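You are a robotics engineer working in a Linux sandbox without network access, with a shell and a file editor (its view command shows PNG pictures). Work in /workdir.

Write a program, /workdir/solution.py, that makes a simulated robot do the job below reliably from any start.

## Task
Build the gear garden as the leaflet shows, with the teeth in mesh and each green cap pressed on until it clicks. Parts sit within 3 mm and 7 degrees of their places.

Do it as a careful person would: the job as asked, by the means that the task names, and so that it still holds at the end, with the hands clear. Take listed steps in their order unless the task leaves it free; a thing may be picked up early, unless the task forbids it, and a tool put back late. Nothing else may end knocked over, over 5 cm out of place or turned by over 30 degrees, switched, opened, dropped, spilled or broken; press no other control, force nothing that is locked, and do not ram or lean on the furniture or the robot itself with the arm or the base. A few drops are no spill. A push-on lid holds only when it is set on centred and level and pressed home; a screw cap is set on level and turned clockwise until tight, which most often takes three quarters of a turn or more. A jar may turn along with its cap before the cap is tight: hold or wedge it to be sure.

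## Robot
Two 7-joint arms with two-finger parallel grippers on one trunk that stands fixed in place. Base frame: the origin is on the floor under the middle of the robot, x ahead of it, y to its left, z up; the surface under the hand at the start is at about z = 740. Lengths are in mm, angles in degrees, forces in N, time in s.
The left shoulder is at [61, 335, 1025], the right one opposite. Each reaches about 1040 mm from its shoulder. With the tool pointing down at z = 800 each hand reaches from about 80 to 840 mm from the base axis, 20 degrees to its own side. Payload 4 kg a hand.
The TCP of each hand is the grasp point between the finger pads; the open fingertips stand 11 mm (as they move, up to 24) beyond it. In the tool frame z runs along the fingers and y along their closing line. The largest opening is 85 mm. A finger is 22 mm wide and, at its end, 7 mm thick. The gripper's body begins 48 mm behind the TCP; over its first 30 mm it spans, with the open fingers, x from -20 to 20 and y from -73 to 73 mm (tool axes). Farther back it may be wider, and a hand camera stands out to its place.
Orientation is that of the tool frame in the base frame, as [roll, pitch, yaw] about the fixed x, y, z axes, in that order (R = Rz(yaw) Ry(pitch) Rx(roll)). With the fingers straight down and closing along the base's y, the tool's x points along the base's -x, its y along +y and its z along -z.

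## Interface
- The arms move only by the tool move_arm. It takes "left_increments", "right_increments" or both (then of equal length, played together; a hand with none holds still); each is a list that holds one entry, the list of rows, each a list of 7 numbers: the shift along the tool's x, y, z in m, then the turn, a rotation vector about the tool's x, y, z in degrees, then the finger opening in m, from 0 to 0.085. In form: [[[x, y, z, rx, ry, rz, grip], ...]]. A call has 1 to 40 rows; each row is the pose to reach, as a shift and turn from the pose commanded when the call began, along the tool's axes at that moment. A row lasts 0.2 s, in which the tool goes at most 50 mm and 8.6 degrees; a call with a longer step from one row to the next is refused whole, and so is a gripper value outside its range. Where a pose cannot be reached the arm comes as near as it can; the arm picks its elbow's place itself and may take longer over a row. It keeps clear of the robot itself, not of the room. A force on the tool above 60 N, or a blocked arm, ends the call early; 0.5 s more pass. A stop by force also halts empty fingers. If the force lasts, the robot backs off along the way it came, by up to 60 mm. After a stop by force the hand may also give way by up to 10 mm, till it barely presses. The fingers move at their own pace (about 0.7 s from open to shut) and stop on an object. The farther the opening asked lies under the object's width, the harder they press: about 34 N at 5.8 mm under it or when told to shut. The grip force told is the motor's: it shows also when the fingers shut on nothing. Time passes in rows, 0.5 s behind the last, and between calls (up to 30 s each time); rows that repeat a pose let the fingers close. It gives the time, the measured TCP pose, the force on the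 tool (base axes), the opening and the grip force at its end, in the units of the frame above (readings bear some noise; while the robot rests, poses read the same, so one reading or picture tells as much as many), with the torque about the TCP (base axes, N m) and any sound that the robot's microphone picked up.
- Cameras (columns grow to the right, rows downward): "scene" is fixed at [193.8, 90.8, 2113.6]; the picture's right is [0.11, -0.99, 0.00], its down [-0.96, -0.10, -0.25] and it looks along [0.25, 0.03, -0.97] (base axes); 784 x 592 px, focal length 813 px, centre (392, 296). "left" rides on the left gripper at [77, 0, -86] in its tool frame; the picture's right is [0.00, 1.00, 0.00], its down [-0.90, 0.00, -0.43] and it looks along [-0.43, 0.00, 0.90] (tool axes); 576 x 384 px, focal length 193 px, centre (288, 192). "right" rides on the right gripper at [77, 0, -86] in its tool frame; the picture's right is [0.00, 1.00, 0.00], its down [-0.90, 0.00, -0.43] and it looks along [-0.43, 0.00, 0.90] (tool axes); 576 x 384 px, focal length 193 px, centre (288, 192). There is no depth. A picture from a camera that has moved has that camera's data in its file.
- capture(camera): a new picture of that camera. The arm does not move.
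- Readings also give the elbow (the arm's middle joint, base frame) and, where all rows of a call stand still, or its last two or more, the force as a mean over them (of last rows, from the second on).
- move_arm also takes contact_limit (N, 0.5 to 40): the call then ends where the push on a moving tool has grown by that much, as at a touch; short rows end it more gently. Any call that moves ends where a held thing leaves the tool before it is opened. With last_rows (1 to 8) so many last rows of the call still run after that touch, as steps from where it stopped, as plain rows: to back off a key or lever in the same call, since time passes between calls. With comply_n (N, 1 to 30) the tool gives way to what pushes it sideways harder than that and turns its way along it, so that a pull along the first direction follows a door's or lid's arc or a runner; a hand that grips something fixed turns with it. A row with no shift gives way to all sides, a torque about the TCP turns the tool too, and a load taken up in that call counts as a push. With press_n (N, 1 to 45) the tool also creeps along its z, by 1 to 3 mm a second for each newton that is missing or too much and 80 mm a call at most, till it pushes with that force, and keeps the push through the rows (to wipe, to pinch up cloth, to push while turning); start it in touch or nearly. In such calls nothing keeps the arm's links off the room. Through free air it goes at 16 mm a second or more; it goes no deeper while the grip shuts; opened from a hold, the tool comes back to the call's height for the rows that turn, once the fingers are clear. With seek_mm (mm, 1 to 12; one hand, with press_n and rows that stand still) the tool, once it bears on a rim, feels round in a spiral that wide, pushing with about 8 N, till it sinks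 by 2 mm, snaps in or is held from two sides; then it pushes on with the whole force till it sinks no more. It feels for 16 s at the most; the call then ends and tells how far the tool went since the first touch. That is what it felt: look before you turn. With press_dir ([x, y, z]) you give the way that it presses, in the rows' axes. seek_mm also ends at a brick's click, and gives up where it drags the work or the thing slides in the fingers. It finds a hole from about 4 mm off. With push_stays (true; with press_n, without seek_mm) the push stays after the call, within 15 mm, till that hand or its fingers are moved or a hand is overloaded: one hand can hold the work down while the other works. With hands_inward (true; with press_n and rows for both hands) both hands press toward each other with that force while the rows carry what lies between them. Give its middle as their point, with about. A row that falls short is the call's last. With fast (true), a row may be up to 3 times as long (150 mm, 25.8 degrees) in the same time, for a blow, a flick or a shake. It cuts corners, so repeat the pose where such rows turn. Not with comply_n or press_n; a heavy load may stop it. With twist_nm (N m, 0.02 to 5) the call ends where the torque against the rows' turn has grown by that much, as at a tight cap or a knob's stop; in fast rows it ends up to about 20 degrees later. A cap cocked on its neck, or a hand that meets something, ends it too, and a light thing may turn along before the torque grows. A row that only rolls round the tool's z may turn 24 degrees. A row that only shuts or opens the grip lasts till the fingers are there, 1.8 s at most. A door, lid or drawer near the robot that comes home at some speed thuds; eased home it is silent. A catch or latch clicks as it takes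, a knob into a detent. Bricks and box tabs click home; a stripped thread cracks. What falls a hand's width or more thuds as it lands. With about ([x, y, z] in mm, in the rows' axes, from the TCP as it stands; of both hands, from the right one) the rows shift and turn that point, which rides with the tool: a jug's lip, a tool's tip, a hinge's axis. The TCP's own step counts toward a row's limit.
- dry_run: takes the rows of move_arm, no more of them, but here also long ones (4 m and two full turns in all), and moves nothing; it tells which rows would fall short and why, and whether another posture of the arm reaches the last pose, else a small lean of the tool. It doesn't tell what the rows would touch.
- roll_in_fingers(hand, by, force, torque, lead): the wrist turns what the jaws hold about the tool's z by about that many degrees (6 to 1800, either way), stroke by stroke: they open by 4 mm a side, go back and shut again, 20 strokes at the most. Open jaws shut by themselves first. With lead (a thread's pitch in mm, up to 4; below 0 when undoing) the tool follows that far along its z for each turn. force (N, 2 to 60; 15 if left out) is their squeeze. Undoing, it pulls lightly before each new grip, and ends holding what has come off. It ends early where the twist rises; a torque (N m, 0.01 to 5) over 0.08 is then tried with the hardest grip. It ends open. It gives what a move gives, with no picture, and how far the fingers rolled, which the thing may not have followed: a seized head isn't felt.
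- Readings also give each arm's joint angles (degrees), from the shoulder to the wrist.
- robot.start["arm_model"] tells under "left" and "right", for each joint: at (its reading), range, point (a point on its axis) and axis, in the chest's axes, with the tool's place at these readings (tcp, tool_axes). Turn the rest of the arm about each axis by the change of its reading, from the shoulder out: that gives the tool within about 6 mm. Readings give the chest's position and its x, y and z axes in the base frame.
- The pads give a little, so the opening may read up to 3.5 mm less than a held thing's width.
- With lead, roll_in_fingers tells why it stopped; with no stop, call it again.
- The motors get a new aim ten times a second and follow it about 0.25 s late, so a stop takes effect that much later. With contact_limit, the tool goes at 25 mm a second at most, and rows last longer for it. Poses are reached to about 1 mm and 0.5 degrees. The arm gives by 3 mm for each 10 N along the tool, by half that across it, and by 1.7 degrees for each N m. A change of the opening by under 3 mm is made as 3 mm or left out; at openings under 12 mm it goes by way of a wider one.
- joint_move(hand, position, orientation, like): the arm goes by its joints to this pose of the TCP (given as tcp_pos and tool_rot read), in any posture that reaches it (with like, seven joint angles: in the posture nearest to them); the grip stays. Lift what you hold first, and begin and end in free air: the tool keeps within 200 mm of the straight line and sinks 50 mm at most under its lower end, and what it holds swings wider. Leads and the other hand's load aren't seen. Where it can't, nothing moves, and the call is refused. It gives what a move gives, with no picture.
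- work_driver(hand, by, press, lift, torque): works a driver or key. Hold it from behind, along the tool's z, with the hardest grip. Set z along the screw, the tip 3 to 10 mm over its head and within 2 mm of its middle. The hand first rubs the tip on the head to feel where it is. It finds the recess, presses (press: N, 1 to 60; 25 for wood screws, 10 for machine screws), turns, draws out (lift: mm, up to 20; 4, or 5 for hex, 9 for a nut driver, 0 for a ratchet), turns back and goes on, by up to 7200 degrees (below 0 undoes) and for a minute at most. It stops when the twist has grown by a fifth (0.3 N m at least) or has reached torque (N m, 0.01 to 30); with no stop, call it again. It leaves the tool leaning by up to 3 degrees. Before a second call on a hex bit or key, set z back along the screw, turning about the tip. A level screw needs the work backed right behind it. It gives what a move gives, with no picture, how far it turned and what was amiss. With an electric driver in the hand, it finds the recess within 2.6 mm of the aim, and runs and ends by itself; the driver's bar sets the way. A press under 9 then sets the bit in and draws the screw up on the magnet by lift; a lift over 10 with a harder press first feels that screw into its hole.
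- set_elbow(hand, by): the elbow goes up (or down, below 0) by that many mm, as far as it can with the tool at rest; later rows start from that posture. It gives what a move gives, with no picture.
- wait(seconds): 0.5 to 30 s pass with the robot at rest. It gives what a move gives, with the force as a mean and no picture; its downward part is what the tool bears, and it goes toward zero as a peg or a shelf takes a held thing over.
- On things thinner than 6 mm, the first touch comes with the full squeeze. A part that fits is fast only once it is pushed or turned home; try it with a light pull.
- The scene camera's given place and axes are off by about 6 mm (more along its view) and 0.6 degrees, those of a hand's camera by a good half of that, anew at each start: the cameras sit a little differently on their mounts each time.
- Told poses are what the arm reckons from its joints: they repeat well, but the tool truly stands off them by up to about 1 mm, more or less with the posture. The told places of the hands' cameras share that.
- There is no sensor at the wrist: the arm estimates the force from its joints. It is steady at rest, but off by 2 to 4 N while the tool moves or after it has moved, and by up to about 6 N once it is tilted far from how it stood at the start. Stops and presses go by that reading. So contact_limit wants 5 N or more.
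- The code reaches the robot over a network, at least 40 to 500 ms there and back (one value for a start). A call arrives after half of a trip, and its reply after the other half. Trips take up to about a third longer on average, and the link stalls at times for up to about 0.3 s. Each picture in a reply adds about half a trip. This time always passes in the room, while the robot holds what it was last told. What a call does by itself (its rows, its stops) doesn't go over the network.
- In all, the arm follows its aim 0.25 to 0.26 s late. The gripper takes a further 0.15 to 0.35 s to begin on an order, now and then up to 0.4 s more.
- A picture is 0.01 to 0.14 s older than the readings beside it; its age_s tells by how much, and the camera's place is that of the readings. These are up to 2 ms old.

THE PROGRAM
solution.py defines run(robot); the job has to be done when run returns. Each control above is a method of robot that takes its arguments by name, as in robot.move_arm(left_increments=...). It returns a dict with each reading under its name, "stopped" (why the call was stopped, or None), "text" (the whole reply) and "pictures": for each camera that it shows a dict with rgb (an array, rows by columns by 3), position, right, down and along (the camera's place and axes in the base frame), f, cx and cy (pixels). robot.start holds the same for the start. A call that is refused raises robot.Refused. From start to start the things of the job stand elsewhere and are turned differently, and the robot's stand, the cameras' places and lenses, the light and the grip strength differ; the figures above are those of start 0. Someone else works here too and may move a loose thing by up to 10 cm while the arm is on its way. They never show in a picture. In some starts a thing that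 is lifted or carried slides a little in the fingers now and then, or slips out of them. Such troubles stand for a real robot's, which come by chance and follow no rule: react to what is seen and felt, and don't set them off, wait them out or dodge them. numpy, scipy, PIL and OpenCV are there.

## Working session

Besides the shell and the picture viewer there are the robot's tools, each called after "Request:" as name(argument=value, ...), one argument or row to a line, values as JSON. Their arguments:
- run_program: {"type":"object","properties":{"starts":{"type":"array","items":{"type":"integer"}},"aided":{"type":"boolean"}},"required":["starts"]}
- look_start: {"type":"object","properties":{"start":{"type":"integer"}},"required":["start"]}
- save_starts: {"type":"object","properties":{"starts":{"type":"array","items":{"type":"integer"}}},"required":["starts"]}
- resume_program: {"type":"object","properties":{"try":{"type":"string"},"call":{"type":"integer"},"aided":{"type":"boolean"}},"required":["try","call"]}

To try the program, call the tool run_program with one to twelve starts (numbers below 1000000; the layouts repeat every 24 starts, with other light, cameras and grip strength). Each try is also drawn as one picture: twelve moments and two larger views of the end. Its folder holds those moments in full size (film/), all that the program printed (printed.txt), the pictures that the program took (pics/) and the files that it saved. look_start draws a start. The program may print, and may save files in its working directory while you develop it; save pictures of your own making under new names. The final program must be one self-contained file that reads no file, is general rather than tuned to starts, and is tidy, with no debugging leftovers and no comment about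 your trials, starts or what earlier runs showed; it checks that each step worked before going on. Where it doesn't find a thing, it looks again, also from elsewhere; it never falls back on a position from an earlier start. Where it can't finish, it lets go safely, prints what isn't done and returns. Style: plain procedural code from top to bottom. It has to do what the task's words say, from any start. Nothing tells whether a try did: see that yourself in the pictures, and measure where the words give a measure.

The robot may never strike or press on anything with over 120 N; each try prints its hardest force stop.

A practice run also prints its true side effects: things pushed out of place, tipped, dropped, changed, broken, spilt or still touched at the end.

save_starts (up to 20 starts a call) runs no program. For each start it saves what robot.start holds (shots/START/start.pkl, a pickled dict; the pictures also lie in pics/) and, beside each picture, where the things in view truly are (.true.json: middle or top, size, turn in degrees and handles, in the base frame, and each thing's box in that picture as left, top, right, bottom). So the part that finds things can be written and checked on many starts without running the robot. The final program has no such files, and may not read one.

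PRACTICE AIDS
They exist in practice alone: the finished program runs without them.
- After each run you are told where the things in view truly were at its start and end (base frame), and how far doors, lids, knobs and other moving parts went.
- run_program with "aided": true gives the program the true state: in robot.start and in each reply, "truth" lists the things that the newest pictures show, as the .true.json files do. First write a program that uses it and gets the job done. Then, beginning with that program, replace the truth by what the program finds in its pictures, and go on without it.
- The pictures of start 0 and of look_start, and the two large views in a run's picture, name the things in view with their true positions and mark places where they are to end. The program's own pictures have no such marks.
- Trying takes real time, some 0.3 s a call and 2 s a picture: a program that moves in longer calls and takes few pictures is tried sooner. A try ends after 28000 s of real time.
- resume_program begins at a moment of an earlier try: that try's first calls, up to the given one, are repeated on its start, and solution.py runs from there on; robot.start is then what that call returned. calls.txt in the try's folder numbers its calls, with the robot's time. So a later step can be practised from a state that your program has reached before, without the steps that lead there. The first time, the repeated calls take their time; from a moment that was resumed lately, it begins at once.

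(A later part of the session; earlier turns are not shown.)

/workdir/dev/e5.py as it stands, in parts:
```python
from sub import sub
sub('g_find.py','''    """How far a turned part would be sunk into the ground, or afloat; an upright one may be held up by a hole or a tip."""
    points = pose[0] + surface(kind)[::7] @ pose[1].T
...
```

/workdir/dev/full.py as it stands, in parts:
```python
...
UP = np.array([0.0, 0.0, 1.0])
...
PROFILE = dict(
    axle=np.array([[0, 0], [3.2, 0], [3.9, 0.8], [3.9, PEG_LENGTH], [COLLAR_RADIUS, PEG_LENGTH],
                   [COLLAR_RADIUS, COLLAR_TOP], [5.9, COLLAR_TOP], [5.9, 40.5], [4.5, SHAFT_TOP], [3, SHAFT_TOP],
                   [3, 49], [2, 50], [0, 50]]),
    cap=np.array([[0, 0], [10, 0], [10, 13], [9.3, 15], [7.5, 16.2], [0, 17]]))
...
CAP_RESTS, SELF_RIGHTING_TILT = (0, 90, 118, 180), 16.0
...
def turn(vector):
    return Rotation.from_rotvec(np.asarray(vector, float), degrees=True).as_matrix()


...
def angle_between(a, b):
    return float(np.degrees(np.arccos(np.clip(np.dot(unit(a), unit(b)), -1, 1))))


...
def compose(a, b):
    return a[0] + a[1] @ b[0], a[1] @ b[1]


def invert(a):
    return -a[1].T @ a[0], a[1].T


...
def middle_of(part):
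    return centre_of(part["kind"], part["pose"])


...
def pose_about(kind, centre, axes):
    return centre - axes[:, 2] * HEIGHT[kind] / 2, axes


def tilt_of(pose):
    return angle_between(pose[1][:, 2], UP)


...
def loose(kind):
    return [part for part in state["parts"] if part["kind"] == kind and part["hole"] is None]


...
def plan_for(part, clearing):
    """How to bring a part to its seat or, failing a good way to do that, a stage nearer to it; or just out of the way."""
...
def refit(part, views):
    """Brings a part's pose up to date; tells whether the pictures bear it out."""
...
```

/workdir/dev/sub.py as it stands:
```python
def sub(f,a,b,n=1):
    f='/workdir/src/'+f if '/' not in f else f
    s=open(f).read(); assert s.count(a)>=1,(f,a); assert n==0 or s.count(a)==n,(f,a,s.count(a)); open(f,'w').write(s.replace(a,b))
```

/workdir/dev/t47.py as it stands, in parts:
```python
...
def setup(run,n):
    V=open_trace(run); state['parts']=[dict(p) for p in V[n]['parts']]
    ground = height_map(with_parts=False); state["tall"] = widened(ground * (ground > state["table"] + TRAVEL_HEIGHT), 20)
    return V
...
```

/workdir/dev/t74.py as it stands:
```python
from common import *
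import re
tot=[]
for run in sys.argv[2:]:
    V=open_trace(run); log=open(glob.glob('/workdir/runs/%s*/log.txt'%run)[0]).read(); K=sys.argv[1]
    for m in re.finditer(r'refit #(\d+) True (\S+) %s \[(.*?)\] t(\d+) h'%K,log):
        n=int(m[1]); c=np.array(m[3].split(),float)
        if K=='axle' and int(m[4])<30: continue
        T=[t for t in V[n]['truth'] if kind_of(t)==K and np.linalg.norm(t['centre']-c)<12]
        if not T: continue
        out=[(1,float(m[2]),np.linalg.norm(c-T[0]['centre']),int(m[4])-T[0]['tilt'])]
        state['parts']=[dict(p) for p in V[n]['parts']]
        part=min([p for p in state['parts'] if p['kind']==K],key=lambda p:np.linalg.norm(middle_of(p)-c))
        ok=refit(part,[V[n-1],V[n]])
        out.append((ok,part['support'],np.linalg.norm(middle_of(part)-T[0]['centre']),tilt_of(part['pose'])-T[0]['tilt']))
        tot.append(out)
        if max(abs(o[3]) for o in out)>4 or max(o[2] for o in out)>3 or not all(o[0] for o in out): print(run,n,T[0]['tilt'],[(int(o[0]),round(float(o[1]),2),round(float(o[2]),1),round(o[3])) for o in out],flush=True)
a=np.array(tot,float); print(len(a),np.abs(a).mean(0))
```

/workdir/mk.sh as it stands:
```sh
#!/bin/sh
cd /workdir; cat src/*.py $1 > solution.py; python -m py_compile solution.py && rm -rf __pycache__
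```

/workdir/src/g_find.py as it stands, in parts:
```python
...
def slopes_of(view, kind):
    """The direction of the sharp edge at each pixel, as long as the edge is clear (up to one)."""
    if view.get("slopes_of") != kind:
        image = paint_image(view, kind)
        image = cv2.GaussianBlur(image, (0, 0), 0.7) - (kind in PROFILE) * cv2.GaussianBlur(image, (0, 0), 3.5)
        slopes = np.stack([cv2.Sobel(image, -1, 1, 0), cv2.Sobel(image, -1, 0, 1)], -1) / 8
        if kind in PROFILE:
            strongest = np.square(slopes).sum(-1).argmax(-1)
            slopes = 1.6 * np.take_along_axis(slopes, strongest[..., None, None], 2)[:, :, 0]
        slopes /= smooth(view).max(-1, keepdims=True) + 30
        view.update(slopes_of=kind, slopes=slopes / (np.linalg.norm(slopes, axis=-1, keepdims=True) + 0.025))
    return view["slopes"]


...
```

```bash
cd /workdir/dev && cat > e6.py <<'E'
from sub import sub
sub('g_find.py','''    if kind in PROFILE:
        support /=''','''    if kind == "cap" and round(tilt_of(pose)) not in CAP_RESTS:
        support *= 0.85
    if kind in PROFILE:
        support /=''')
E
python e6.py; cat > t77.py <<'E'
from t47 import *
V=setup('032_start109',145)
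part=min(loose('cap'),key=lambda p:np.linalg.norm(middle_of(p)-[588,-162,750])); refit(part,[V[144],V[145]])
def show(p):
    if not p: return None
    after=compose(p['place']['pose'],invert(p['grasp']))
    return p['hand'],round(p['cost'],1),p['pick']['pose'][0].round(),round(angle_between(p['pick']['pose'][1][:,2],-UP)),'->',p['place']['pose'][0].round(),round(angle_between(p['place']['pose'][1][:,2],-UP)),'tilt after',round(tilt_of(after)),p['width']
t0=time.time(); print(show(plan_for(part,False)),time.time()-t0)
c=middle_of(part)
for xy in ((588,-162,0),(400,100,0),(720,-130,9),(450,450,0),(740,400,9)):
  for yaw in (0,90,180,270):
    part['pose']=pose_about('cap',np.array([xy[0],xy[1],c[2]+xy[2]]),turn(UP*yaw)@turn([0,118,0]))
    t0=time.time(); print(xy,yaw,show(plan_for(part,False)),round(time.time()-t0))
E
timeout 500 python t77.py;  timeout 280 python t74.py cap 031_start76
```

```text
('right', np.float64(5.6), array([ 588., -171.,  770.]), 23, '->', array([ 432., -169.,  772.]), 5, 'tilt after', 90, 20.0) 5.5030200481414795
(588, -162, 0) 0 ('right', np.float64(9.0), array([ 587., -166.,  774.]), 16, '->', array([ 436., -179.,  771.]), 15, 'tilt after', 90, 20.0) 4
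(588, -162, 0) 90 ('left', np.float64(5.0), array([ 588., -153.,  770.]), 23, '->', array([ 432., -170.,  772.]), 5, 'tilt after', 90, 20.0) 4
(588, -162, 0) 180 ('right', np.float64(8.9), array([ 593., -162.,  775.]), 2, '->', array([ 446., -169.,  770.]), 30, 'tilt after', 90, 20.0) 4
(588, -162, 0) 270 ('right', np.float64(5.6), array([ 588., -171.,  770.]), 23, '->', array([ 432., -169.,  772.]), 5, 'tilt after', 90, 20.0) 5
(400, 100, 0) 0 ('right', np.float64(5.1), array([409., 100., 770.]), 28, '->', array([391., 100., 772.]), 0, 'tilt after', 90, 20.0) 4
(400, 100, 0) 90 ('right', np.float64(5.2), array([400., 109., 770.]), 23, '->', array([402.,  90., 772.]), 5, 'tilt after', 90, 20.0) 4
(400, 100, 0) 180 ('right', np.float64(5.3), array([391., 100., 770.]), 33, '->', array([406., 100., 772.]), 5, 'tilt after', 90, 20.0) 4
(400, 100, 0) 270 ('left', np.float64(4.9), array([400.,  91., 770.]), 33, '->', array([399., 106., 772.]), 5, 'tilt after', 90, 20.0) 4
(720, -130, 9) 0 None 0
(720, -130, 9) 90 None 1
(720, -130, 9) 180 None 1
(720, -130, 9) 270 None 1
(450, 450, 0) 0 ('left', np.float64(5.0), array([459., 450., 770.]), 33, '->', array([434., 450., 772.]), 5, 'tilt after', 90, 20.0) 3
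(450, 450, 0) 90 ('left', np.float64(9.3), array([450., 445., 775.]), 2, '->', array([427., 454., 770.]), 30, 'tilt after', 90, 20.0) 3
(450, 450, 0) 180 ('left', np.float64(8.2), array([453., 450., 774.]), 2, '->', array([428., 462., 770.]), 30, 'tilt after', 90, 20.0) 3
(450, 450, 0) 270 ('left', np.float64(9.0), array([450., 455., 775.]), 2, '->', array([427., 469., 770.]), 30, 'tilt after', 90, 20.0) 3
(740, 400, 9) 0 ('left', np.float64(7.3), array([734., 400., 783.]), 2, '->', array([735., 414., 777.]), 30, 'tilt after', 90, 20.0) 2
(740, 400, 9) 90 ('left', np.float64(7.2), array([740., 409., 779.]), 23, '->', array([735., 432., 781.]), 5, 'tilt after', 90, 20.0) 3
(740, 400, 9) 180 ('left', np.float64(6.3), array([739., 400., 781.]), 18, '->', array([735., 440., 779.]), 10, 'tilt after', 90, 20.0) 3
(740, 400, 9) 270 ('left', np.float64(5.0), array([740., 391., 779.]), 33, '->', array([736., 429., 781.]), 5, 'tilt after', 90, 20.0) 3
031_start76 141 0 [(1, 0.46, 6.3, 0), (1, 0.64, 0.8, 0)]
031_start76 163 0 [(1, 0.39, 1.3, 90), (1, 0.74, 0.9, 0)]
13 [[1.   0.66 1.28 6.92]
 [1.   0.7  0.82 0.  ]]
```

```bash
cd /workdir && ./mk.sh dev/trace.py && rm -rf runs/00* runs/01* && du -sh runs
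```

```text
6.9G	runs
```

Request:
run_program(
  starts=[104,111,112,109,116,117,118,119],
  aided=true,
)

```text
start 104: the program ran to its end; ended at 3519 s after 3425 calls; force stops 0; side effects: none; picture: runs/033_start104/film.png
truly, at the start (base frame, mm): wooden axle middle [450.0, -48.0, 765.0], turned 74.0 degrees; red gear middle [629.0, 491.0, 770.0], turned 176.0 degrees; wooden axle middle [523.0, -97.0, 781.0], turned -90.0 degrees; yellow gear middle [764.0, 374.0, 761.0], turned -32.0 degrees; wooden axle middle [436.0, -177.0, 765.0], turned -91.0 degrees; blue gear middle [452.0, 396.0, 754.0], turned -7.0 degrees; wooden axle middle [621.0, -97.0, 774.0], turned 176.0 degrees; orange gear middle [424.0, 209.0, 752.0], turned 56.0 degrees; wooden axle middle [754.0, 145.0, 774.0], turned -13.0 degrees; purple gear middle [765.0, 524.0, 761.0], turned -153.0 degrees; wooden axle middle [547.0, -181.0, 774.0], turned 51.0 degrees; pink gear middle [431.0, 505.0, 752.0], turned 127.0 degrees; daisy disc middle [763.0, -95.0, 765.0], turned -90.0 degrees; axle cap middle [491.0, -6.0, 757.0], turned -153.0 degrees; axle cap middle [749.0, -154.0, 757.0], turned 124.0 degrees; axle cap middle [628.0, -12.0, 757.0], turned -77.0 degrees
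truly, at the end (base frame, mm): wooden axle middle [616.0, 111.0, 783.0], turned 83.0 degrees; red gear middle [629.0, 491.0, 770.0], turned 176.0 degrees; wooden axle middle [523.0, -97.0, 781.0], turned -90.0 degrees; yellow gear middle [764.0, 374.0, 761.0], turned -32.0 degrees; wooden axle middle [624.0, 236.0, 783.0], turned -87.0 degrees; blue gear middle [452.0, 396.0, 754.0], turned -7.0 degrees; wooden axle middle [637.0, 158.0, 783.0], turned -174.0 degrees; orange gear middle [424.0, 209.0, 752.0], turned 56.0 degrees; wooden axle middle [585.0, 268.0, 783.0], turned -58.0 degrees; purple gear middle [765.0, 524.0, 761.0], turned -153.0 degrees; wooden axle middle [590.0, 62.0, 783.0], turned 49.0 degrees; pink gear middle [431.0, 505.0, 752.0], turned 127.0 degrees; daisy disc middle [763.0, -95.0, 765.0], turned -90.0 degrees; axle cap middle [491.0, -6.0, 757.0], turned -153.0 degrees; axle cap middle [749.0, -154.0, 757.0], turned 124.0 degrees; axle cap middle [628.0, -12.0, 757.0], turned -77.0 degrees
Setback: no way was found to fetch the axle
Setback: no way was found to fetch the axle
Setback: no way was found to fetch the axle
Setback: no way was found to fetch the axle
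Setback: no way was found to fetch the axle
Setback: no way was found to fetch the axle
Setback: no way was found to fetch the axle
Setback: no way was found to fetch the axle
Setback: no way was found to fetch the axle
Setback: no way was found to fetch the axle
Setback: no way was found to fetch the axle
Setback: no way was found to fetch the axle
Not done: axle (1 not in place), blue gear (1 not in place), yellow gear (1 not in place), red gear (1 not in place), orange gear (1 not in place), purple gear (1 not in place), pink gear (1 not in place), daisy (1 not in place), cap (6 not in place)

start 111: the program ran to its end; ended at 1691 s after 1296 calls; force stops 0; side effects: none; picture: runs/033_start111/film.png
truly, at the start (base frame, mm): wooden axle middle [449.0, -53.0, 765.0], turned 33.0 degrees; red gear middle [631.0, 475.0, 770.0], turned -90.0 degrees; wooden axle middle [523.0, -97.0, 781.0], turned -90.0 degrees; yellow gear middle [708.0, 399.0, 761.0], turned 15.0 degrees; wooden axle middle [661.0, -188.0, 774.0], turned 139.0 degrees; blue gear middle [441.0, 468.0, 752.0], turned -20.0 degrees; wooden axle middle [613.0, -79.0, 774.0], turned 6.0 degrees; orange gear middle [423.0, 199.0, 752.0], turned -135.0 degrees; wooden axle middle [622.0, -28.0, 774.0], turned 39.0 degrees; purple gear middle [750.0, 511.0, 761.0], turned -102.0 degrees; wooden axle middle [458.0, -167.0, 765.0], turned -155.0 degrees; pink gear middle [609.0, 381.0, 761.0], turned 134.0 degrees; daisy disc middle [763.0, -95.0, 765.0], turned -90.0 degrees; axle cap middle [779.0, 178.0, 757.0], turned 42.0 degrees; axle cap middle [693.0, -101.0, 757.0], turned -117.0 degrees; axle cap middle [621.0, -175.0, 757.0], turned 105.0 degrees
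truly, at the end (base frame, mm): red gear middle [585.0, 268.0, 796.0], turned -103.0 degrees; yellow gear middle [624.0, 236.0, 787.0], turned -103.0 degrees; blue gear middle [608.0, 193.0, 783.0], turned -25.0 degrees; orange gear middle [638.0, 157.0, 787.0], turned -148.0 degrees; purple gear middle [616.0, 111.0, 787.0], turned -138.0 degrees; pink gear middle [590.0, 61.0, 787.0], turned 105.0 degrees; daisy disc middle [608.0, 192.0, 795.0], turned -39.0 degrees; axle cap middle [585.0, 268.0, 809.0], turned 83.0 degrees; axle cap middle [638.0, 157.0, 809.0], turned -112.0 degrees; axle cap middle [590.0, 62.0, 809.0], turned 115.0 degrees; axle cap middle [616.0, 111.0, 809.0], turned -95.0 degrees; axle cap middle [608.0, 192.0, 809.0], turned 94.0 degrees; axle cap middle [624.0, 236.0, 809.0], turned -19.0 degrees; yellow t-shirt middle [570.0, -475.0, 762.0], its own corners (two of the hem, then the upper outer ends) [[520.0, -498.0, 743.0], [574.0, -469.0, 742.0], [603.0, -537.0, 741.0], [526.0, -360.0, 741.0]], the middle of its top edge [615.0, -440.0, 742.0], 22% lying open; towel middle [534.0, 690.0, 764.0], its own corners [[489.0, 815.0, 741.0], [589.0, 708.0, 741.0], [419.0, 608.0, 745.0], [560.0, 799.0, 767.0]], 16% lying open; axle holder middle [548.0, -97.0, 759.0], turned -90.0 degrees
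Setback: there is no way to set the axle down
The gear garden is built.

start 112: the program ran to its end; ended at 961 s after 951 calls; force stops 0; side effects: none; picture: runs/033_start112/film.png
truly, at the start (base frame, mm): wooden axle middle [480.0, -90.0, 774.0], turned 178.0 degrees; red gear middle [612.0, 475.0, 770.0], turned -170.0 degrees; wooden axle middle [446.0, -43.0, 765.0], turned 9.0 degrees; yellow gear middle [456.0, 466.0, 758.0], turned -103.0 degrees; wooden axle middle [636.0, -4.0, 774.0], turned 2.0 degrees; blue gear middle [632.0, 367.0, 757.0], turned -124.0 degrees; wooden axle middle [746.0, -261.0, 748.0], turned -136.0 degrees; orange gear middle [433.0, 181.0, 752.0], turned -92.0 degrees; wooden axle middle [771.0, -157.0, 774.0], turned -12.0 degrees; purple gear middle [736.0, 333.0, 761.0], turned 164.0 degrees; wooden axle middle [713.0, 17.0, 774.0], turned 114.0 degrees; pink gear middle [769.0, 163.0, 761.0], turned -85.0 degrees; daisy disc middle [763.0, -95.0, 765.0], turned -90.0 degrees; axle cap middle [753.0, 224.0, 757.0], turned 41.0 degrees; axle cap middle [646.0, -154.0, 757.0], turned -133.0 degrees; axle cap middle [704.0, 73.0, 757.0], turned 102.0 degrees
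truly, at the end (base frame, mm): red gear middle [585.0, 269.0, 796.0], turned -155.0 degrees; yellow gear middle [624.0, 235.0, 787.0], turned -72.0 degrees; blue gear middle [608.0, 192.0, 783.0], turned -123.0 degrees; orange gear middle [638.0, 157.0, 787.0], turned 19.0 degrees; purple gear middle [616.0, 111.0, 787.0], turned 141.0 degrees; pink gear middle [590.0, 62.0, 787.0], turned -49.0 degrees; daisy disc middle [609.0, 192.0, 795.0], turned -40.0 degrees; axle cap middle [608.0, 192.0, 809.0], turned 61.0 degrees; axle cap middle [590.0, 62.0, 809.0], turned -125.0 degrees; axle cap middle [624.0, 235.0, 809.0], turned 107.0 degrees; axle cap middle [585.0, 268.0, 809.0], turned 72.0 degrees; axle cap middle [638.0, 157.0, 809.0], turned -74.0 degrees; axle cap middle [616.0, 111.0, 809.0], turned -125.0 degrees; yellow t-shirt middle [570.0, -475.0, 762.0], its own corners (two of the hem, then the upper outer ends) [[520.0, -498.0, 743.0], [574.0, -469.0, 742.0], [603.0, -537.0, 741.0], [526.0, -360.0, 741.0]], the middle of its top edge [615.0, -440.0, 742.0], 22% lying open; towel middle [534.0, 690.0, 764.0], its own corners [[489.0, 815.0, 741.0], [589.0, 708.0, 741.0], [419.0, 608.0, 745.0], [560.0, 799.0, 767.0]], 16% lying open; axle holder middle [548.0, -97.0, 759.0], turned -90.0 degrees
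Setback: the left hand did not get a firm hold of the pink gear
The gear garden is built.

start 109: the program ran to its end; ended at 1276 s after 1061 calls; force stops 0; side effects: none; picture: runs/033_start109/film.png
truly, at the start (base frame, mm): wooden axle middle [534.0, 43.0, 757.0], turned 7.0 degrees; red gear middle [631.0, 525.0, 770.0], turned -90.0 degrees; wooden axle middle [426.0, -22.0, 765.0], turned 123.0 degrees; yellow gear middle [735.0, 246.0, 761.0], turned 166.0 degrees; wooden axle middle [456.0, -74.0, 765.0], turned 86.0 degrees; blue gear middle [455.0, 542.0, 754.0], turned 158.0 degrees; wooden axle middle [445.0, 34.0, 765.0], turned 42.0 degrees; orange gear middle [450.0, 302.0, 757.0], turned -110.0 degrees; wooden axle middle [635.0, -1.0, 774.0], turned -105.0 degrees; purple gear middle [669.0, 441.0, 761.0], turned 93.0 degrees; wooden axle middle [746.0, 20.0, 774.0], turned -23.0 degrees; pink gear middle [751.0, 348.0, 761.0], turned -43.0 degrees; daisy disc middle [763.0, -45.0, 765.0], turned -90.0 degrees; axle cap middle [705.0, -15.0, 757.0], turned -115.0 degrees; axle cap middle [686.0, -92.0, 757.0], turned -58.0 degrees; axle cap middle [686.0, 36.0, 757.0], turned -135.0 degrees
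truly, at the end (base frame, mm): red gear middle [584.0, 319.0, 796.0], turned -73.0 degrees; yellow gear middle [624.0, 286.0, 787.0], turned 123.0 degrees; blue gear middle [608.0, 242.0, 783.0], turned -27.0 degrees; orange gear middle [638.0, 207.0, 787.0], turned -59.0 degrees; purple gear middle [615.0, 161.0, 787.0], turned 70.0 degrees; pink gear middle [589.0, 112.0, 787.0], turned -73.0 degrees; daisy disc middle [607.0, 242.0, 795.0], turned -139.0 degrees; axle cap middle [624.0, 285.0, 809.0], turned -112.0 degrees; axle cap middle [638.0, 207.0, 809.0], turned -92.0 degrees; axle cap middle [608.0, 242.0, 809.0], turned -171.0 degrees; axle cap middle [589.0, 112.0, 809.0], turned 8.0 degrees; axle cap middle [585.0, 318.0, 809.0], turned 60.0 degrees; axle cap middle [615.0, 161.0, 809.0], turned 125.0 degrees; yellow t-shirt middle [570.0, -425.0, 762.0], its own corners (two of the hem, then the upper outer ends) [[519.0, -448.0, 743.0], [574.0, -419.0, 742.0], [602.0, -487.0, 741.0], [526.0, -310.0, 741.0]], the middle of its top edge [615.0, -390.0, 742.0], 22% lying open; towel middle [534.0, 740.0, 764.0], its own corners [[489.0, 865.0, 741.0], [590.0, 758.0, 741.0], [419.0, 658.0, 745.0], [560.0, 849.0, 767.0]], 16% lying open; garden panel middle [592.0, 215.0, 760.0], turned -90.0 degrees
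Setback: the pink gear is not where it was
The gear garden is built.

start 116: the program ran to its end; ended at 1066 s after 947 calls; force stops 0; side effects: none; picture: runs/033_start116/film.png
truly, at the start (base frame, mm): wooden axle middle [523.0, -102.0, 781.0], turned -90.0 degrees; red gear middle [627.0, 452.0, 770.0], turned -15.0 degrees; wooden axle middle [438.0, -105.0, 765.0], turned -15.0 degrees; yellow gear middle [482.0, 420.0, 761.0], turned -102.0 degrees; wooden axle middle [443.0, -241.0, 765.0], turned 36.0 degrees; blue gear middle [642.0, 361.0, 757.0], turned -87.0 degrees; wooden axle middle [488.0, -191.0, 774.0], turned 108.0 degrees; orange gear middle [492.0, 316.0, 761.0], turned -47.0 degrees; wooden axle middle [715.0, -217.0, 774.0], turned 29.0 degrees; purple gear middle [766.0, 455.0, 761.0], turned 97.0 degrees; wooden axle middle [721.0, -55.0, 774.0], turned 16.0 degrees; pink gear middle [748.0, 164.0, 761.0], turned 124.0 degrees; daisy disc middle [763.0, -145.0, 765.0], turned -90.0 degrees; axle cap middle [674.0, -222.0, 757.0], turned 1.0 degrees; axle cap middle [770.0, -43.0, 757.0], turned 148.0 degrees; axle cap middle [721.0, 32.0, 757.0], turned 9.0 degrees
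truly, at the end (base frame, mm): red gear middle [585.0, 218.0, 796.0], turned -12.0 degrees; yellow gear middle [624.0, 186.0, 787.0], turned -150.0 degrees; blue gear middle [608.0, 142.0, 783.0], turned -97.0 degrees; orange gear middle [638.0, 107.0, 787.0], turned 76.0 degrees; purple gear middle [616.0, 61.0, 787.0], turned 43.0 degrees; pink gear middle [590.0, 12.0, 787.0], turned 139.0 degrees; daisy disc middle [608.0, 143.0, 795.0], turned 20.0 degrees; axle cap middle [590.0, 12.0, 809.0], turned 3.0 degrees; axle cap middle [638.0, 108.0, 810.0], turned 148.0 degrees; axle cap middle [624.0, 185.0, 809.0], turned 11.0 degrees; axle cap middle [608.0, 142.0, 809.0], turned -101.0 degrees; axle cap middle [616.0, 61.0, 809.0], turned 134.0 degrees; axle cap middle [585.0, 218.0, 809.0], turned -169.0 degrees; yellow t-shirt middle [570.0, -525.0, 762.0], its own corners (two of the hem, then the upper outer ends) [[520.0, -548.0, 743.0], [574.0, -519.0, 742.0], [603.0, -587.0, 741.0], [526.0, -410.0, 741.0]], the middle of its top edge [615.0, -490.0, 742.0], 22% lying open; towel middle [534.0, 640.0, 764.0], its own corners [[489.0, 765.0, 741.0], [589.0, 658.0, 741.0], [419.0, 558.0, 745.0], [560.0, 749.0, 767.0]], 16% lying open; axle holder middle [548.0, -147.0, 759.0], turned -90.0 degrees
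The gear garden is built.

start 117: the program ran to its end; ended at 1103 s after 1146 calls; force stops 0; side effects: none; picture: runs/033_start117/film.png
truly, at the start (base frame, mm): wooden axle middle [527.0, -21.0, 774.0], turned 29.0 degrees; red gear middle [631.0, 475.0, 770.0], turned -90.0 degrees; wooden axle middle [409.0, -74.0, 748.0], turned -135.0 degrees; yellow gear middle [747.0, 291.0, 761.0], turned -139.0 degrees; wooden axle middle [686.0, -254.0, 748.0], turned 3.0 degrees; blue gear middle [451.0, 408.0, 754.0], turned -106.0 degrees; wooden axle middle [452.0, -18.0, 765.0], turned -38.0 degrees; orange gear middle [420.0, 316.0, 752.0], turned -59.0 degrees; wooden axle middle [718.0, 141.0, 774.0], turned -112.0 degrees; purple gear middle [727.0, 507.0, 761.0], turned -102.0 degrees; wooden axle middle [739.0, 76.0, 774.0], turned -41.0 degrees; pink gear middle [631.0, 380.0, 761.0], turned -5.0 degrees; daisy disc middle [763.0, -95.0, 765.0], turned -90.0 degrees; axle cap middle [690.0, -107.0, 757.0], turned -62.0 degrees; axle cap middle [654.0, -50.0, 757.0], turned 90.0 degrees; axle cap middle [740.0, 5.0, 757.0], turned 58.0 degrees
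truly, at the end (base frame, mm): red gear middle [585.0, 268.0, 796.0], turned -112.0 degrees; yellow gear middle [624.0, 236.0, 787.0], turned 135.0 degrees; blue gear middle [608.0, 192.0, 783.0], turned 72.0 degrees; orange gear middle [638.0, 157.0, 787.0], turned 1.0 degrees; purple gear middle [616.0, 111.0, 787.0], turned -87.0 degrees; pink gear middle [590.0, 62.0, 787.0], turned -29.0 degrees; daisy disc middle [608.0, 192.0, 795.0], turned -30.0 degrees; axle cap middle [590.0, 62.0, 809.0], turned -52.0 degrees; axle cap middle [616.0, 111.0, 809.0], turned 99.0 degrees; axle cap middle [608.0, 192.0, 809.0], turned 26.0 degrees; axle cap middle [585.0, 268.0, 809.0], turned 154.0 degrees; axle cap middle [638.0, 157.0, 809.0], turned 146.0 degrees; axle cap middle [624.0, 236.0, 809.0], turned -99.0 degrees; yellow t-shirt middle [570.0, -475.0, 762.0], its own corners (two of the hem, then the upper outer ends) [[519.0, -498.0, 743.0], [574.0, -469.0, 742.0], [602.0, -537.0, 741.0], [526.0, -360.0, 741.0]], the middle of its top edge [615.0, -440.0, 742.0], 22% lying open; towel middle [534.0, 690.0, 764.0], its own corners [[489.0, 815.0, 741.0], [590.0, 708.0, 741.0], [419.0, 608.0, 745.0], [560.0, 799.0, 767.0]], 16% lying open; axle holder middle [548.0, -97.0, 759.0], turned -90.0 degrees
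Setback: the right hand was stopped: stopped in row 13 (right hand): the held thing left the tool; the commanded pose is now the measured one
Setback: the left hand was stopped: stopped in row 6 (left hand): the held thing left the tool; the commanded pose is now the measured one
The gear garden is built.

start 118: the program ran to its end; ended at 1805 s after 1767 calls; force stops 0; side effects: none; picture: runs/033_start118/film.png
truly, at the start (base frame, mm): wooden axle middle [459.0, -22.0, 765.0], turned -99.0 degrees; red gear middle [704.0, 524.0, 770.0], turned -123.0 degrees; wooden axle middle [419.0, -95.0, 748.0], turned -95.0 degrees; yellow gear middle [763.0, 328.0, 761.0], turned 68.0 degrees; wooden axle middle [716.0, -194.0, 774.0], turned -35.0 degrees; blue gear middle [738.0, 228.0, 757.0], turned -67.0 degrees; wooden axle middle [770.0, -200.0, 765.0], turned 52.0 degrees; orange gear middle [484.0, 378.0, 761.0], turned 164.0 degrees; wooden axle middle [703.0, 1.0, 774.0], turned 6.0 degrees; purple gear middle [714.0, 414.0, 761.0], turned -90.0 degrees; wooden axle middle [601.0, -140.0, 774.0], turned 139.0 degrees; pink gear middle [428.0, 465.0, 752.0], turned -146.0 degrees; daisy disc middle [763.0, -95.0, 765.0], turned -90.0 degrees; axle cap middle [753.0, 162.0, 757.0], turned -37.0 degrees; axle cap middle [768.0, 99.0, 757.0], turned 143.0 degrees; axle cap middle [572.0, -191.0, 757.0], turned -171.0 degrees
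truly, at the end (base frame, mm): red gear middle [585.0, 268.0, 796.0], turned -112.0 degrees; yellow gear middle [624.0, 235.0, 787.0], turned 0.0 degrees; blue gear middle [608.0, 191.0, 783.0], turned -68.0 degrees; orange gear middle [637.0, 156.0, 787.0], turned -135.0 degrees; purple gear middle [615.0, 110.0, 787.0], turned -146.0 degrees; pink gear middle [589.0, 61.0, 787.0], turned -66.0 degrees; daisy disc middle [608.0, 191.0, 795.0], turned -34.0 degrees; axle cap middle [585.0, 268.0, 809.0], turned -96.0 degrees; axle cap middle [624.0, 235.0, 809.0], turned 105.0 degrees; axle cap middle [590.0, 61.0, 809.0], turned -171.0 degrees; axle cap middle [608.0, 192.0, 809.0], turned 148.0 degrees; axle cap middle [616.0, 111.0, 809.0], turned 10.0 degrees; axle cap middle [637.0, 157.0, 809.0], turned -138.0 degrees; yellow t-shirt middle [570.0, -475.0, 762.0], its own corners (two of the hem, then the upper outer ends) [[520.0, -498.0, 743.0], [574.0, -469.0, 742.0], [603.0, -537.0, 741.0], [526.0, -360.0, 741.0]], the middle of its top edge [615.0, -440.0, 742.0], 22% lying open; towel middle [534.0, 690.0, 764.0], its own corners [[489.0, 815.0, 741.0], [589.0, 708.0, 741.0], [419.0, 608.0, 745.0], [560.0, 799.0, 767.0]], 16% lying open; axle holder middle [548.0, -97.0, 759.0], turned -90.0 degrees
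Setback: the left hand was stopped: stopped in row 11 (left hand): the held thing left the tool; the commanded pose is now the measured one
Setback: the axle is not where it was
Setback: the red gear is not on its seat
Setback: no way was found to fetch the axle
The gear garden is built.

start 119: the program ran to its end; ended at 955 s after 925 calls; force stops 0; side effects: none; picture: runs/033_start119/film.png
truly, at the start (base frame, mm): wooden axle middle [426.0, -97.0, 765.0], turned 128.0 degrees; red gear middle [602.0, 484.0, 770.0], turned 149.0 degrees; wooden axle middle [523.0, -97.0, 781.0], turned -90.0 degrees; yellow gear middle [707.0, 419.0, 761.0], turned -98.0 degrees; wooden axle middle [540.0, -203.0, 765.0], turned -2.0 degrees; blue gear middle [401.0, 397.0, 748.0], turned -69.0 degrees; wooden axle middle [605.0, -184.0, 774.0], turned -62.0 degrees; orange gear middle [456.0, 224.0, 758.0], turned 6.0 degrees; wooden axle middle [453.0, -198.0, 765.0], turned 64.0 degrees; purple gear middle [740.0, 538.0, 759.0], turned 118.0 degrees; wooden axle middle [545.0, -15.0, 774.0], turned 102.0 degrees; pink gear middle [775.0, 300.0, 761.0], turned -68.0 degrees; daisy disc middle [763.0, -95.0, 765.0], turned -90.0 degrees; axle cap middle [767.0, 165.0, 757.0], turned -62.0 degrees; axle cap middle [388.0, -4.0, 748.0], turned -16.0 degrees; axle cap middle [692.0, -31.0, 757.0], turned 21.0 degrees
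truly, at the end (base frame, mm): red gear middle [585.0, 269.0, 796.0], turned 129.0 degrees; yellow gear middle [624.0, 235.0, 787.0], turned 132.0 degrees; blue gear middle [608.0, 193.0, 783.0], turned 37.0 degrees; orange gear middle [637.0, 157.0, 787.0], turned -95.0 degrees; purple gear middle [616.0, 111.0, 787.0], turned 36.0 degrees; pink gear middle [589.0, 62.0, 787.0], turned -33.0 degrees; daisy disc middle [609.0, 193.0, 795.0], turned -40.0 degrees; axle cap middle [585.0, 268.0, 809.0], turned -71.0 degrees; axle cap middle [624.0, 235.0, 809.0], turned -20.0 degrees; axle cap middle [616.0, 111.0, 809.0], turned 32.0 degrees; axle cap middle [590.0, 62.0, 809.0], turned -60.0 degrees; axle cap middle [608.0, 193.0, 809.0], turned -37.0 degrees; axle cap middle [637.0, 157.0, 809.0], turned -175.0 degrees; yellow t-shirt middle [570.0, -475.0, 762.0], its own corners (two of the hem, then the upper outer ends) [[520.0, -498.0, 743.0], [574.0, -469.0, 742.0], [603.0, -537.0, 741.0], [526.0, -360.0, 741.0]], the middle of its top edge [615.0, -440.0, 742.0], 22% lying open; towel middle [534.0, 690.0, 764.0], its own corners [[489.0, 815.0, 741.0], [589.0, 708.0, 741.0], [419.0, 608.0, 745.0], [560.0, 799.0, 767.0]], 16% lying open; axle holder middle [548.0, -96.0, 759.0], turned -90.0 degrees
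The gear garden is built.
```

```bash
cd /workdir && grep -v "lower short\|in hand\|seat . offset\|grip 0" runs/033_start104/log.txt | cut -c1-190 | head -64
```

```text
   98   94 calibrate left (array([595.2, 165.1, 772.1]), 0.0065932678544389) [-0.5  2.5  2.7 -0.1  0.2  0.3] [-0.0, -0.09, 0.1, 0.07, -0.1, -0.07] [0.74, 0.79, 0.81]
  166  168 calibrate right (array([595. , 164.9, 772.1]), -0.004625151571349218) [ 0.5 -0.7  0.3  0.2 -0.3 -0.3] [-0.01, -0.08, -0.19, 0.04, 0.07, 0.06] [0.76, 0.85, 0.9]
  166  183 blocks [([515.0, 25.0], [675.0, 305.0], 772), ([469.0, -195.0], [963.0, 525.0], 750), ([505.0, -163.0], [589.0, -33.0], 771), ([831.0, -49.0], [1141.0, 377.0], 770)] 18
  166  351   found 0.57 red [629.1 490.9 762. ] t0 h116 err [ 0.1 -0.1  1. ] t0 yaw -0.5
  166  351   found 0.62 yellow [764.3 374.  761.8] t0 h13 err [ 0.3 -0.   0.8] t0 yaw 0.0
  166  351   found 0.55 blue [452.7 395.9 754.2] t13 h30 err [ 0.7 -0.1  0.2] t12 yaw 1.1
  166  351   found 0.54 purple [765.6 523.9 762.7] t0 h27 err [ 0.6 -0.1  1.7] t0 yaw -0.3
  166  351   found 0.44 pink [430.5 505.  751.7] t0 h19 err [-0.5  0.  -0.3] t0 yaw 0.1
  166  351   found 0.85 daisy [762.9 -95.7 766.2] t0 h-0 err [-0.1 -0.7  1.2] t0 yaw -0.1
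  166  351   found 0.78 cap [711.8 -56.7 758.5] t0 h-34
  166  351   found 0.76 cap [ 748.6 -154.7  758.2] t0 h-109 err [-0.4 -0.7  1.2] t0
  166  351   found 0.75 cap [490.8  -6.3 758.4] t0 h-164 err [-0.2 -0.3  1.4] t0
  166  351   found 0.73 cap [627.7 -12.5 758.5] t0 h-175 err [-0.3 -0.5  1.5] t0
  166  351   found 0.72 cap [766.8  89.1 758.4] t0 h173
  166  351   found 0.71 cap [ 455.1 -134.4  750.9] t90 h-170
  166  351   found 0.76 axle [620.7 -97.5 774.8] t0 h-121 err [-0.3 -0.5  0.8] t0
  166  351   found 0.68 axle [ 546.6 -181.2  775.3] t0 h-88 err [-0.4 -0.2  1.3] t0
  166  351   found 0.67 axle [754.1 144.3 775.2] t0 h119 err [ 0.1 -0.7  1.2] t0
  166  351   found 0.50 axle [ 435.7 -177.3  766.4] t0 h-58 err [-0.3 -0.3  1.4] t0
  166  351   found 0.36 axle [449.2 -48.5 766.3] t0 h-81 err [-0.8 -0.5  1.3] t0
  166  351 find_parts 24 views, to #41 missing {'axle': 1, 'orange': 1}
  206  378    refit #43 True 0.53 pink [431.  504.9 751.3] t0 h19 err [-0.  -0.1 -0.7] t0 yaw 0.1
  206  382 find_parts 2 views, to #43 missing {'axle': 1, 'orange': 1}
  221  394    refit #45 True 0.55 axle [449.9 -48.5 764.2] t0 h15 err [-0.1 -0.5 -0.8] t0
  221  400   found 0.42 axle [ 544.3 -170.2  785.9] t105 h-78
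  221  400 find_parts 2 views, to #45 missing {'orange': 1}
  308  483 find_parts 24 views, to #69 missing {'orange': 1}
  400  569   found 0.43 orange [424.3 208.9 750.9] t0 h11 err [ 0.3 -0.1 -1.1] t0 yaw 0.4
  400  569 find_parts 24 views, to #93 missing {}
  413  578    refit #95 True 0.56 orange [424.  208.9 751.5] t0 h11 err [ 0.  -0.1 -0.5] t0 yaw 0.4
  413  578 find_parts 2 views, to #95 missing {}
  430  597    refit #97 True 0.36 axle [ 543.4 -180.5  789.9] t6 h175
  430  597 find_parts 2 views, to #97 missing {}
  440  610    refit #99 False 0.36 axle [ 543.4 -180.5  789.9] t6 h175
  440  610    forget axle [ 543.4 -180.5  789.9] t6 h175 None
  440  616 find_parts 2 views, to #99 missing {'axle': 1}
  466  654 find_parts 5 views, to #104 missing {'axle': 1}
  502  683    refit #110 True 0.83 axle [ 546.6 -181.2  775.7] t0 h61 err [-0.4 -0.2  1.7] t0
  502  683   found 0.35 axle [449.1 -51.8 775.8] t0 h-175 err [-0.9 -3.8 10.8] t0
  502  683 find_parts 2 views, to #110 missing {}
  502  684 PLAN axle right cost 0.9 pick [ 546.6 -181.2  794.7] lean 0v side 91 open 21.8 | place [589.9  61.1 803.1] lean 0v side 80 5  w 11.8
  536  717    refit #115 True 0.71 axle [589.8  61.  783.8] t0 h-91 err [-0.2 -1.   0.8] t0
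  536  717 find_parts 2 views, to #115 missing {}
  549  729    refit #117 True 0.46 axle [ 436.4 -177.1  765.6] t0 h-3 err [ 0.4 -0.1  0.6] t0
  549  729 find_parts 2 views, to #117 missing {}
  549  730 PLAN axle left cost 0.8 pick [ 436.4 -177.1  784.6] lean 0v side -13 open 21.8 | place [624.2 235.2 803.1] lean 0v side -10 1  w 11.8
  585  765    refit #122 True 0.68 axle [624.1 235.3 783.9] t0 h-14 err [ 0.1 -0.7  0.9] t0
  585  765 find_parts 2 views, to #122 missing {}
  591  770    refit #124 True 0.73 axle [621.1 -97.3 774.9] t0 h-111 err [ 0.1 -0.3  0.9] t0
  591  770 find_parts 2 views, to #124 missing {}
  591  771 PLAN axle left cost 1.2 pick [619.3 -96.2 794.8] lean 5^ side -31 open 21.8 | place [636.  157.9 804. ] lean 5^ side -30 3  w 11.8
  630  814    refit #129 True 0.68 axle [637.7 157.2 783.5] t0 h-69 err [-0.3 -0.8  0.5] t0
  630  814 find_parts 2 views, to #129 missing {}
  648  835    refit #131 False 0.35 axle [449.1 -51.8 775.8] t0 h-175 err [-0.9 -3.8 10.8] t0
  648  835    forget axle [449.1 -51.8 775.8] t0 h-175 err [-0.9 -3.8 10.8] t0 None
  648  839 find_parts 2 views, to #131 missing {'axle': 1}
  671  866 find_parts 5 views, to #136 missing {'axle': 1}
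  768  968 find_parts 24 views, to #162 missing {'axle': 1}
  882 1082 find_parts 24 views, to #188 missing {'axle': 1}
  902 1097    refit #190 True 0.40 axle [449.6 -48.2 766. ] t0 h42 err [-0.4 -0.2  1. ] t0
  902 1102 find_parts 2 views, to #190 missing {'axle': 1}
  902 1106 PLAN axle left cost 1.0 pick [449.6 -48.2 785. ] lean 0v side -108 open 21.8 | place [616.4 110.6 803.1] lean 0v side -100 4  w 11.8
  942 1138    refit #195 True 0.69 axle [616.4 110.9 783.5] t0 h-153 err [ 0.4 -0.1  0.5] t0
  942 1145 find_parts 2 views, to #195 missing {'axle': 1}
```

```bash
cd /workdir && grep -B12 -A8 "TROUBLE" runs/033_start111/log.txt | grep -v find_parts | cut -c1-190; echo; grep -B9 -A42 "red gear is not on" runs/033_start118/log.txt | cut -c1-190
```

```text
  577  742    lower short 13.5 xy [0.2 0.4] F [2.1 0.  0.8]
  580  746    lower short 13.0 xy [-0.2 -0.2] F [-1.2  2.2  1. ]
  583  750    lower short 13.2 xy [-0.2 -0.1] F [0.3 1.8 0.8]
  586  754    lower short 12.9 xy [0.3 0.3] F [-0.9  1.5  1.2]
  589  758    lower short 13.4 xy [0. 0.] F [1.4 1.5 1.5]
  592  762    lower short 13.3 xy [ 0.2 -0.2] F [0.1 2.6 0.6]
  595  765    lower short 13.2 xy [-0.4  0.3] F [1.2 3.2 1.1]
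  598  768    lower short 13.3 xy [ 0.  -0.4] F [-0.8  2.1  1.1]
  601  771    lower short 13.4 xy [-0.2  0.5] F [0.2 0.6 2. ]
  604  775    lower short 13.3 xy [ 0.3 -0.6] F [2.4 1.6 0.1]
  608  781    in hand #109 11.7 axle [586.3  93.4 851.4] t15 h-150 err [-0.7  0.4 -1.6] t15 | moved [2.1 0.  3.4] [ 0.  14.7  0. ] 
  608  781    seat 4 offset [-0.1  0.4  0. ]
  608  781 TROUBLE in put_on_seat there is no way to set the axle down
  621  796    lower short 0.3 xy [0.6 0.5] F [0.1 0.2 2. ]
  673  845 inspected
  682  852    refit #123 True 0.68 axle [ 662.6 -186.8  775.9] t0 h-180 err [0.6 0.2 1.9] t0
  682  854   found 0.64 axle [612.5 -87.3 789.9] t8 h-99
  682  857 PLAN axle left cost 2.5 pick [ 656.1 -181.5  797.1] lean 20^ side -40 open 21.8 | place [635.3 165.1 805.4] lean 20^ side -70 3  w 11.8
  696  865    grip 0.0 -> 12.0 28.6
  701  873    in hand #125 12.0 axle [627.6 188.4 853.7] t1 h-80 err [0.6 1.4 1.7] t0 | moved [-0.4 -0.  -0.1] [ 0.  -0.9  0.2] 

  872 1167    lower short 0.9 xy [0.  0.5] F [-0.6 -0.7  3.3]
  880 1178    refit #174 False 0.67 red [584.7 268.5 787.9] t0 h-112
  880 1178    forget red [584.7 268.5 787.9] t0 h-112 None
  880 1178 find_parts 2 views, to #174 missing {'red': 1}
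  886 1185    refit #176 False 0.75 axle [585.2 268.8 782.4] t0 h0 err [ 0.2  0.8 -0.6] t0
  892 1191    refit #178 False 0.75 axle [585.2 268.8 782.4] t0 h0 err [ 0.2  0.8 -0.6] t0
  899 1199    refit #180 False 0.75 axle [585.2 268.8 782.4] t0 h0 err [ 0.2  0.8 -0.6] t0
  899 1199    forget axle [585.2 268.8 782.4] t0 h0 err [ 0.2  0.8 -0.6] t0 0
  922 1224 inspected
  922 1224 TROUBLE in bring the red gear is not on its seat
  941 1248 find_parts 5 views, to #195 missing {'axle': 1, 'red': 1}
  958 1271 find_parts 5 views, to #200 missing {'axle': 1, 'red': 1}
 1054 1377   found 0.66 red [583.2 268.4 793.5] t8 h-130 err [ 1.2 -0.6 -0.5] t8 yaw -0.4
 1054 1377 find_parts 24 views, to #228 missing {'axle': 1}
 1138 1463 find_parts 24 views, to #252 missing {'axle': 1}
 1154 1476    refit #254 True 0.64 red [583.2 268.6 793.2] t8 h-130 err [ 1.2 -0.4 -0.8] t8 yaw -0.4
 1154 1478 find_parts 2 views, to #254 missing {'axle': 1}
 1154 1480 PLAN axle left cost 2.0 pick [547.9 285.3 802.5] lean 8^ side -26 open 31.0 | place [554.3 450.5 775.2] lean 0^ side -15 None clearing w 21.0
 1166 1491    grip 15.0 -> 21.1 16.0
 1177 1507    lower short 0.4 xy [0.5 0.4] F [-0.2  0.5  1.3]
 1256 1592   found 0.74 axle [585.1 268.2 782.3] t0 h-137 err [ 0.1  0.2 -0.7] t0
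 1256 1592 find_parts 24 views, to #279 missing {}
 1256 1592 TROUBLE in checked_plan no way was found to fetch the axle
 1275 1608    refit #281 True 0.68 red [590.9 440.8 759.5] t0 h-121 err [-0.1  0.8 -1.5] t0 yaw 0.2
 1275 1608 find_parts 2 views, to #281 missing {}
 1275 1608 PLAN red left cost 2.3 pick [555.  450.9 774.3] lean 0v side -16 open 31.0 | place [548.2 273.3 801.2] lean 0^ side -7 0  w 21.0
 1285 1618    grip 15.0 -> 21.1 16.4
 1289 1626    in hand #283 21.1 red [543.2 274.6 840.3] t0 h-112 err [ 0.2  0.6 -0.7] t0 yaw -0.1 | moved [-0.3  0.  -0.5] [ 0.  -0.3  0.3] 
 1289 1626    seat 0 offset [-0.3 -0.4 -0. ]
 1296 1636    lower short -0.4 xy [-0.4  0. ] F [-0.6  0.4  0.9]
 1304 1645    refit #286 True 0.68 red [584.6 268.4 785.2] t0 h-112 err [ 0.6  0.4 -1.8] t0 yaw 0.2
 1304 1645 find_parts 2 views, to #286 missing {}
 1309 1650    refit #288 True 0.73 orange [484.1 378.8 760.7] t0 h29 err [ 0.1  0.8 -0.3] t0 yaw -0.2
 1309 1650 find_parts 2 views, to #288 missing {}
 1309 1650 PLAN orange left cost 3.6 pick [459.  376.  775.5] lean 0^ side 6 open 31.0 | place [628.7 134.1 801.2] lean 0v side 68 3  w 21.0
 1319 1659    grip 15.0 -> 19.2 9.4
 1324 1668    in hand #290 19.2 orange [618.4 106.4 838.9] t2 h90 err [ 0.4  0.4 -1.1] t0 yaw 0.4 | moved [0.1 0.2 0.4] [-0.   1.7  0.6] 
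 1324 1668    seat 3 offset [-0.5 -0.6 -0. ]
 1333 1685    lower short -0.3 xy [-0.1 -0.1] F [ 0.6 -0.1  0.6]
 1340 1697    refit #293 True 0.72 orange [637.1 156.6 785.4] t0 h91 err [ 0.1  0.6 -1.6] t0 yaw -0.2
 1340 1697 find_parts 2 views, to #293 missing {}
 1340 1697    refit #293 False 0.68 red [584.6 268.4 785.2] t0 h-112 err [ 0.6  0.4 -1.8] t0 yaw 0.2
 1340 1697    refit #293 False 0.77 yellow [623.8 235.3 785.9] t0 h-44 err [-0.2  0.3 -1.1] t0 yaw -0.4
 1346 1703    refit #295 True 0.66 purple [714.2 415.1 760.4] t0 h0 err [ 0.2  1.1 -0.6] t0 yaw 0.2
 1346 1703 find_parts 2 views, to #295 missing {}
 1346 1703 PLAN purple left cost 2.9 pick [688.  388.6 775.2] lean 0v side 45 open 31.0 | place [580.1 119.1 801.2] lean 0v side -12 4  w 21.0
 1356 1712    grip 15.0 -> 21.1 16.2
 1361 1719    in hand #297 21.1 purple [573.6 120.4 839. ] t2 h-57 err [-0.4  0.4 -1. ] t0 yaw 0.2 | moved [-0.6 -0.3  0.9] [ 0.1  1.4 -0.4] 
 1361 1719    seat 4 offset [-0.8 -0.7 -0. ]
 1370 1733    lower short 0.1 xy [-0.3 -0.2] F [0.9 0.2 2.1]
 1377 1741    refit #300 True 0.54 purple [614.8 110.8 785.7] t0 h-56 err [-0.2  0.8 -1.3] t0 yaw -0.2
 1377 1741 find_parts 2 views, to #300 missing {}
```

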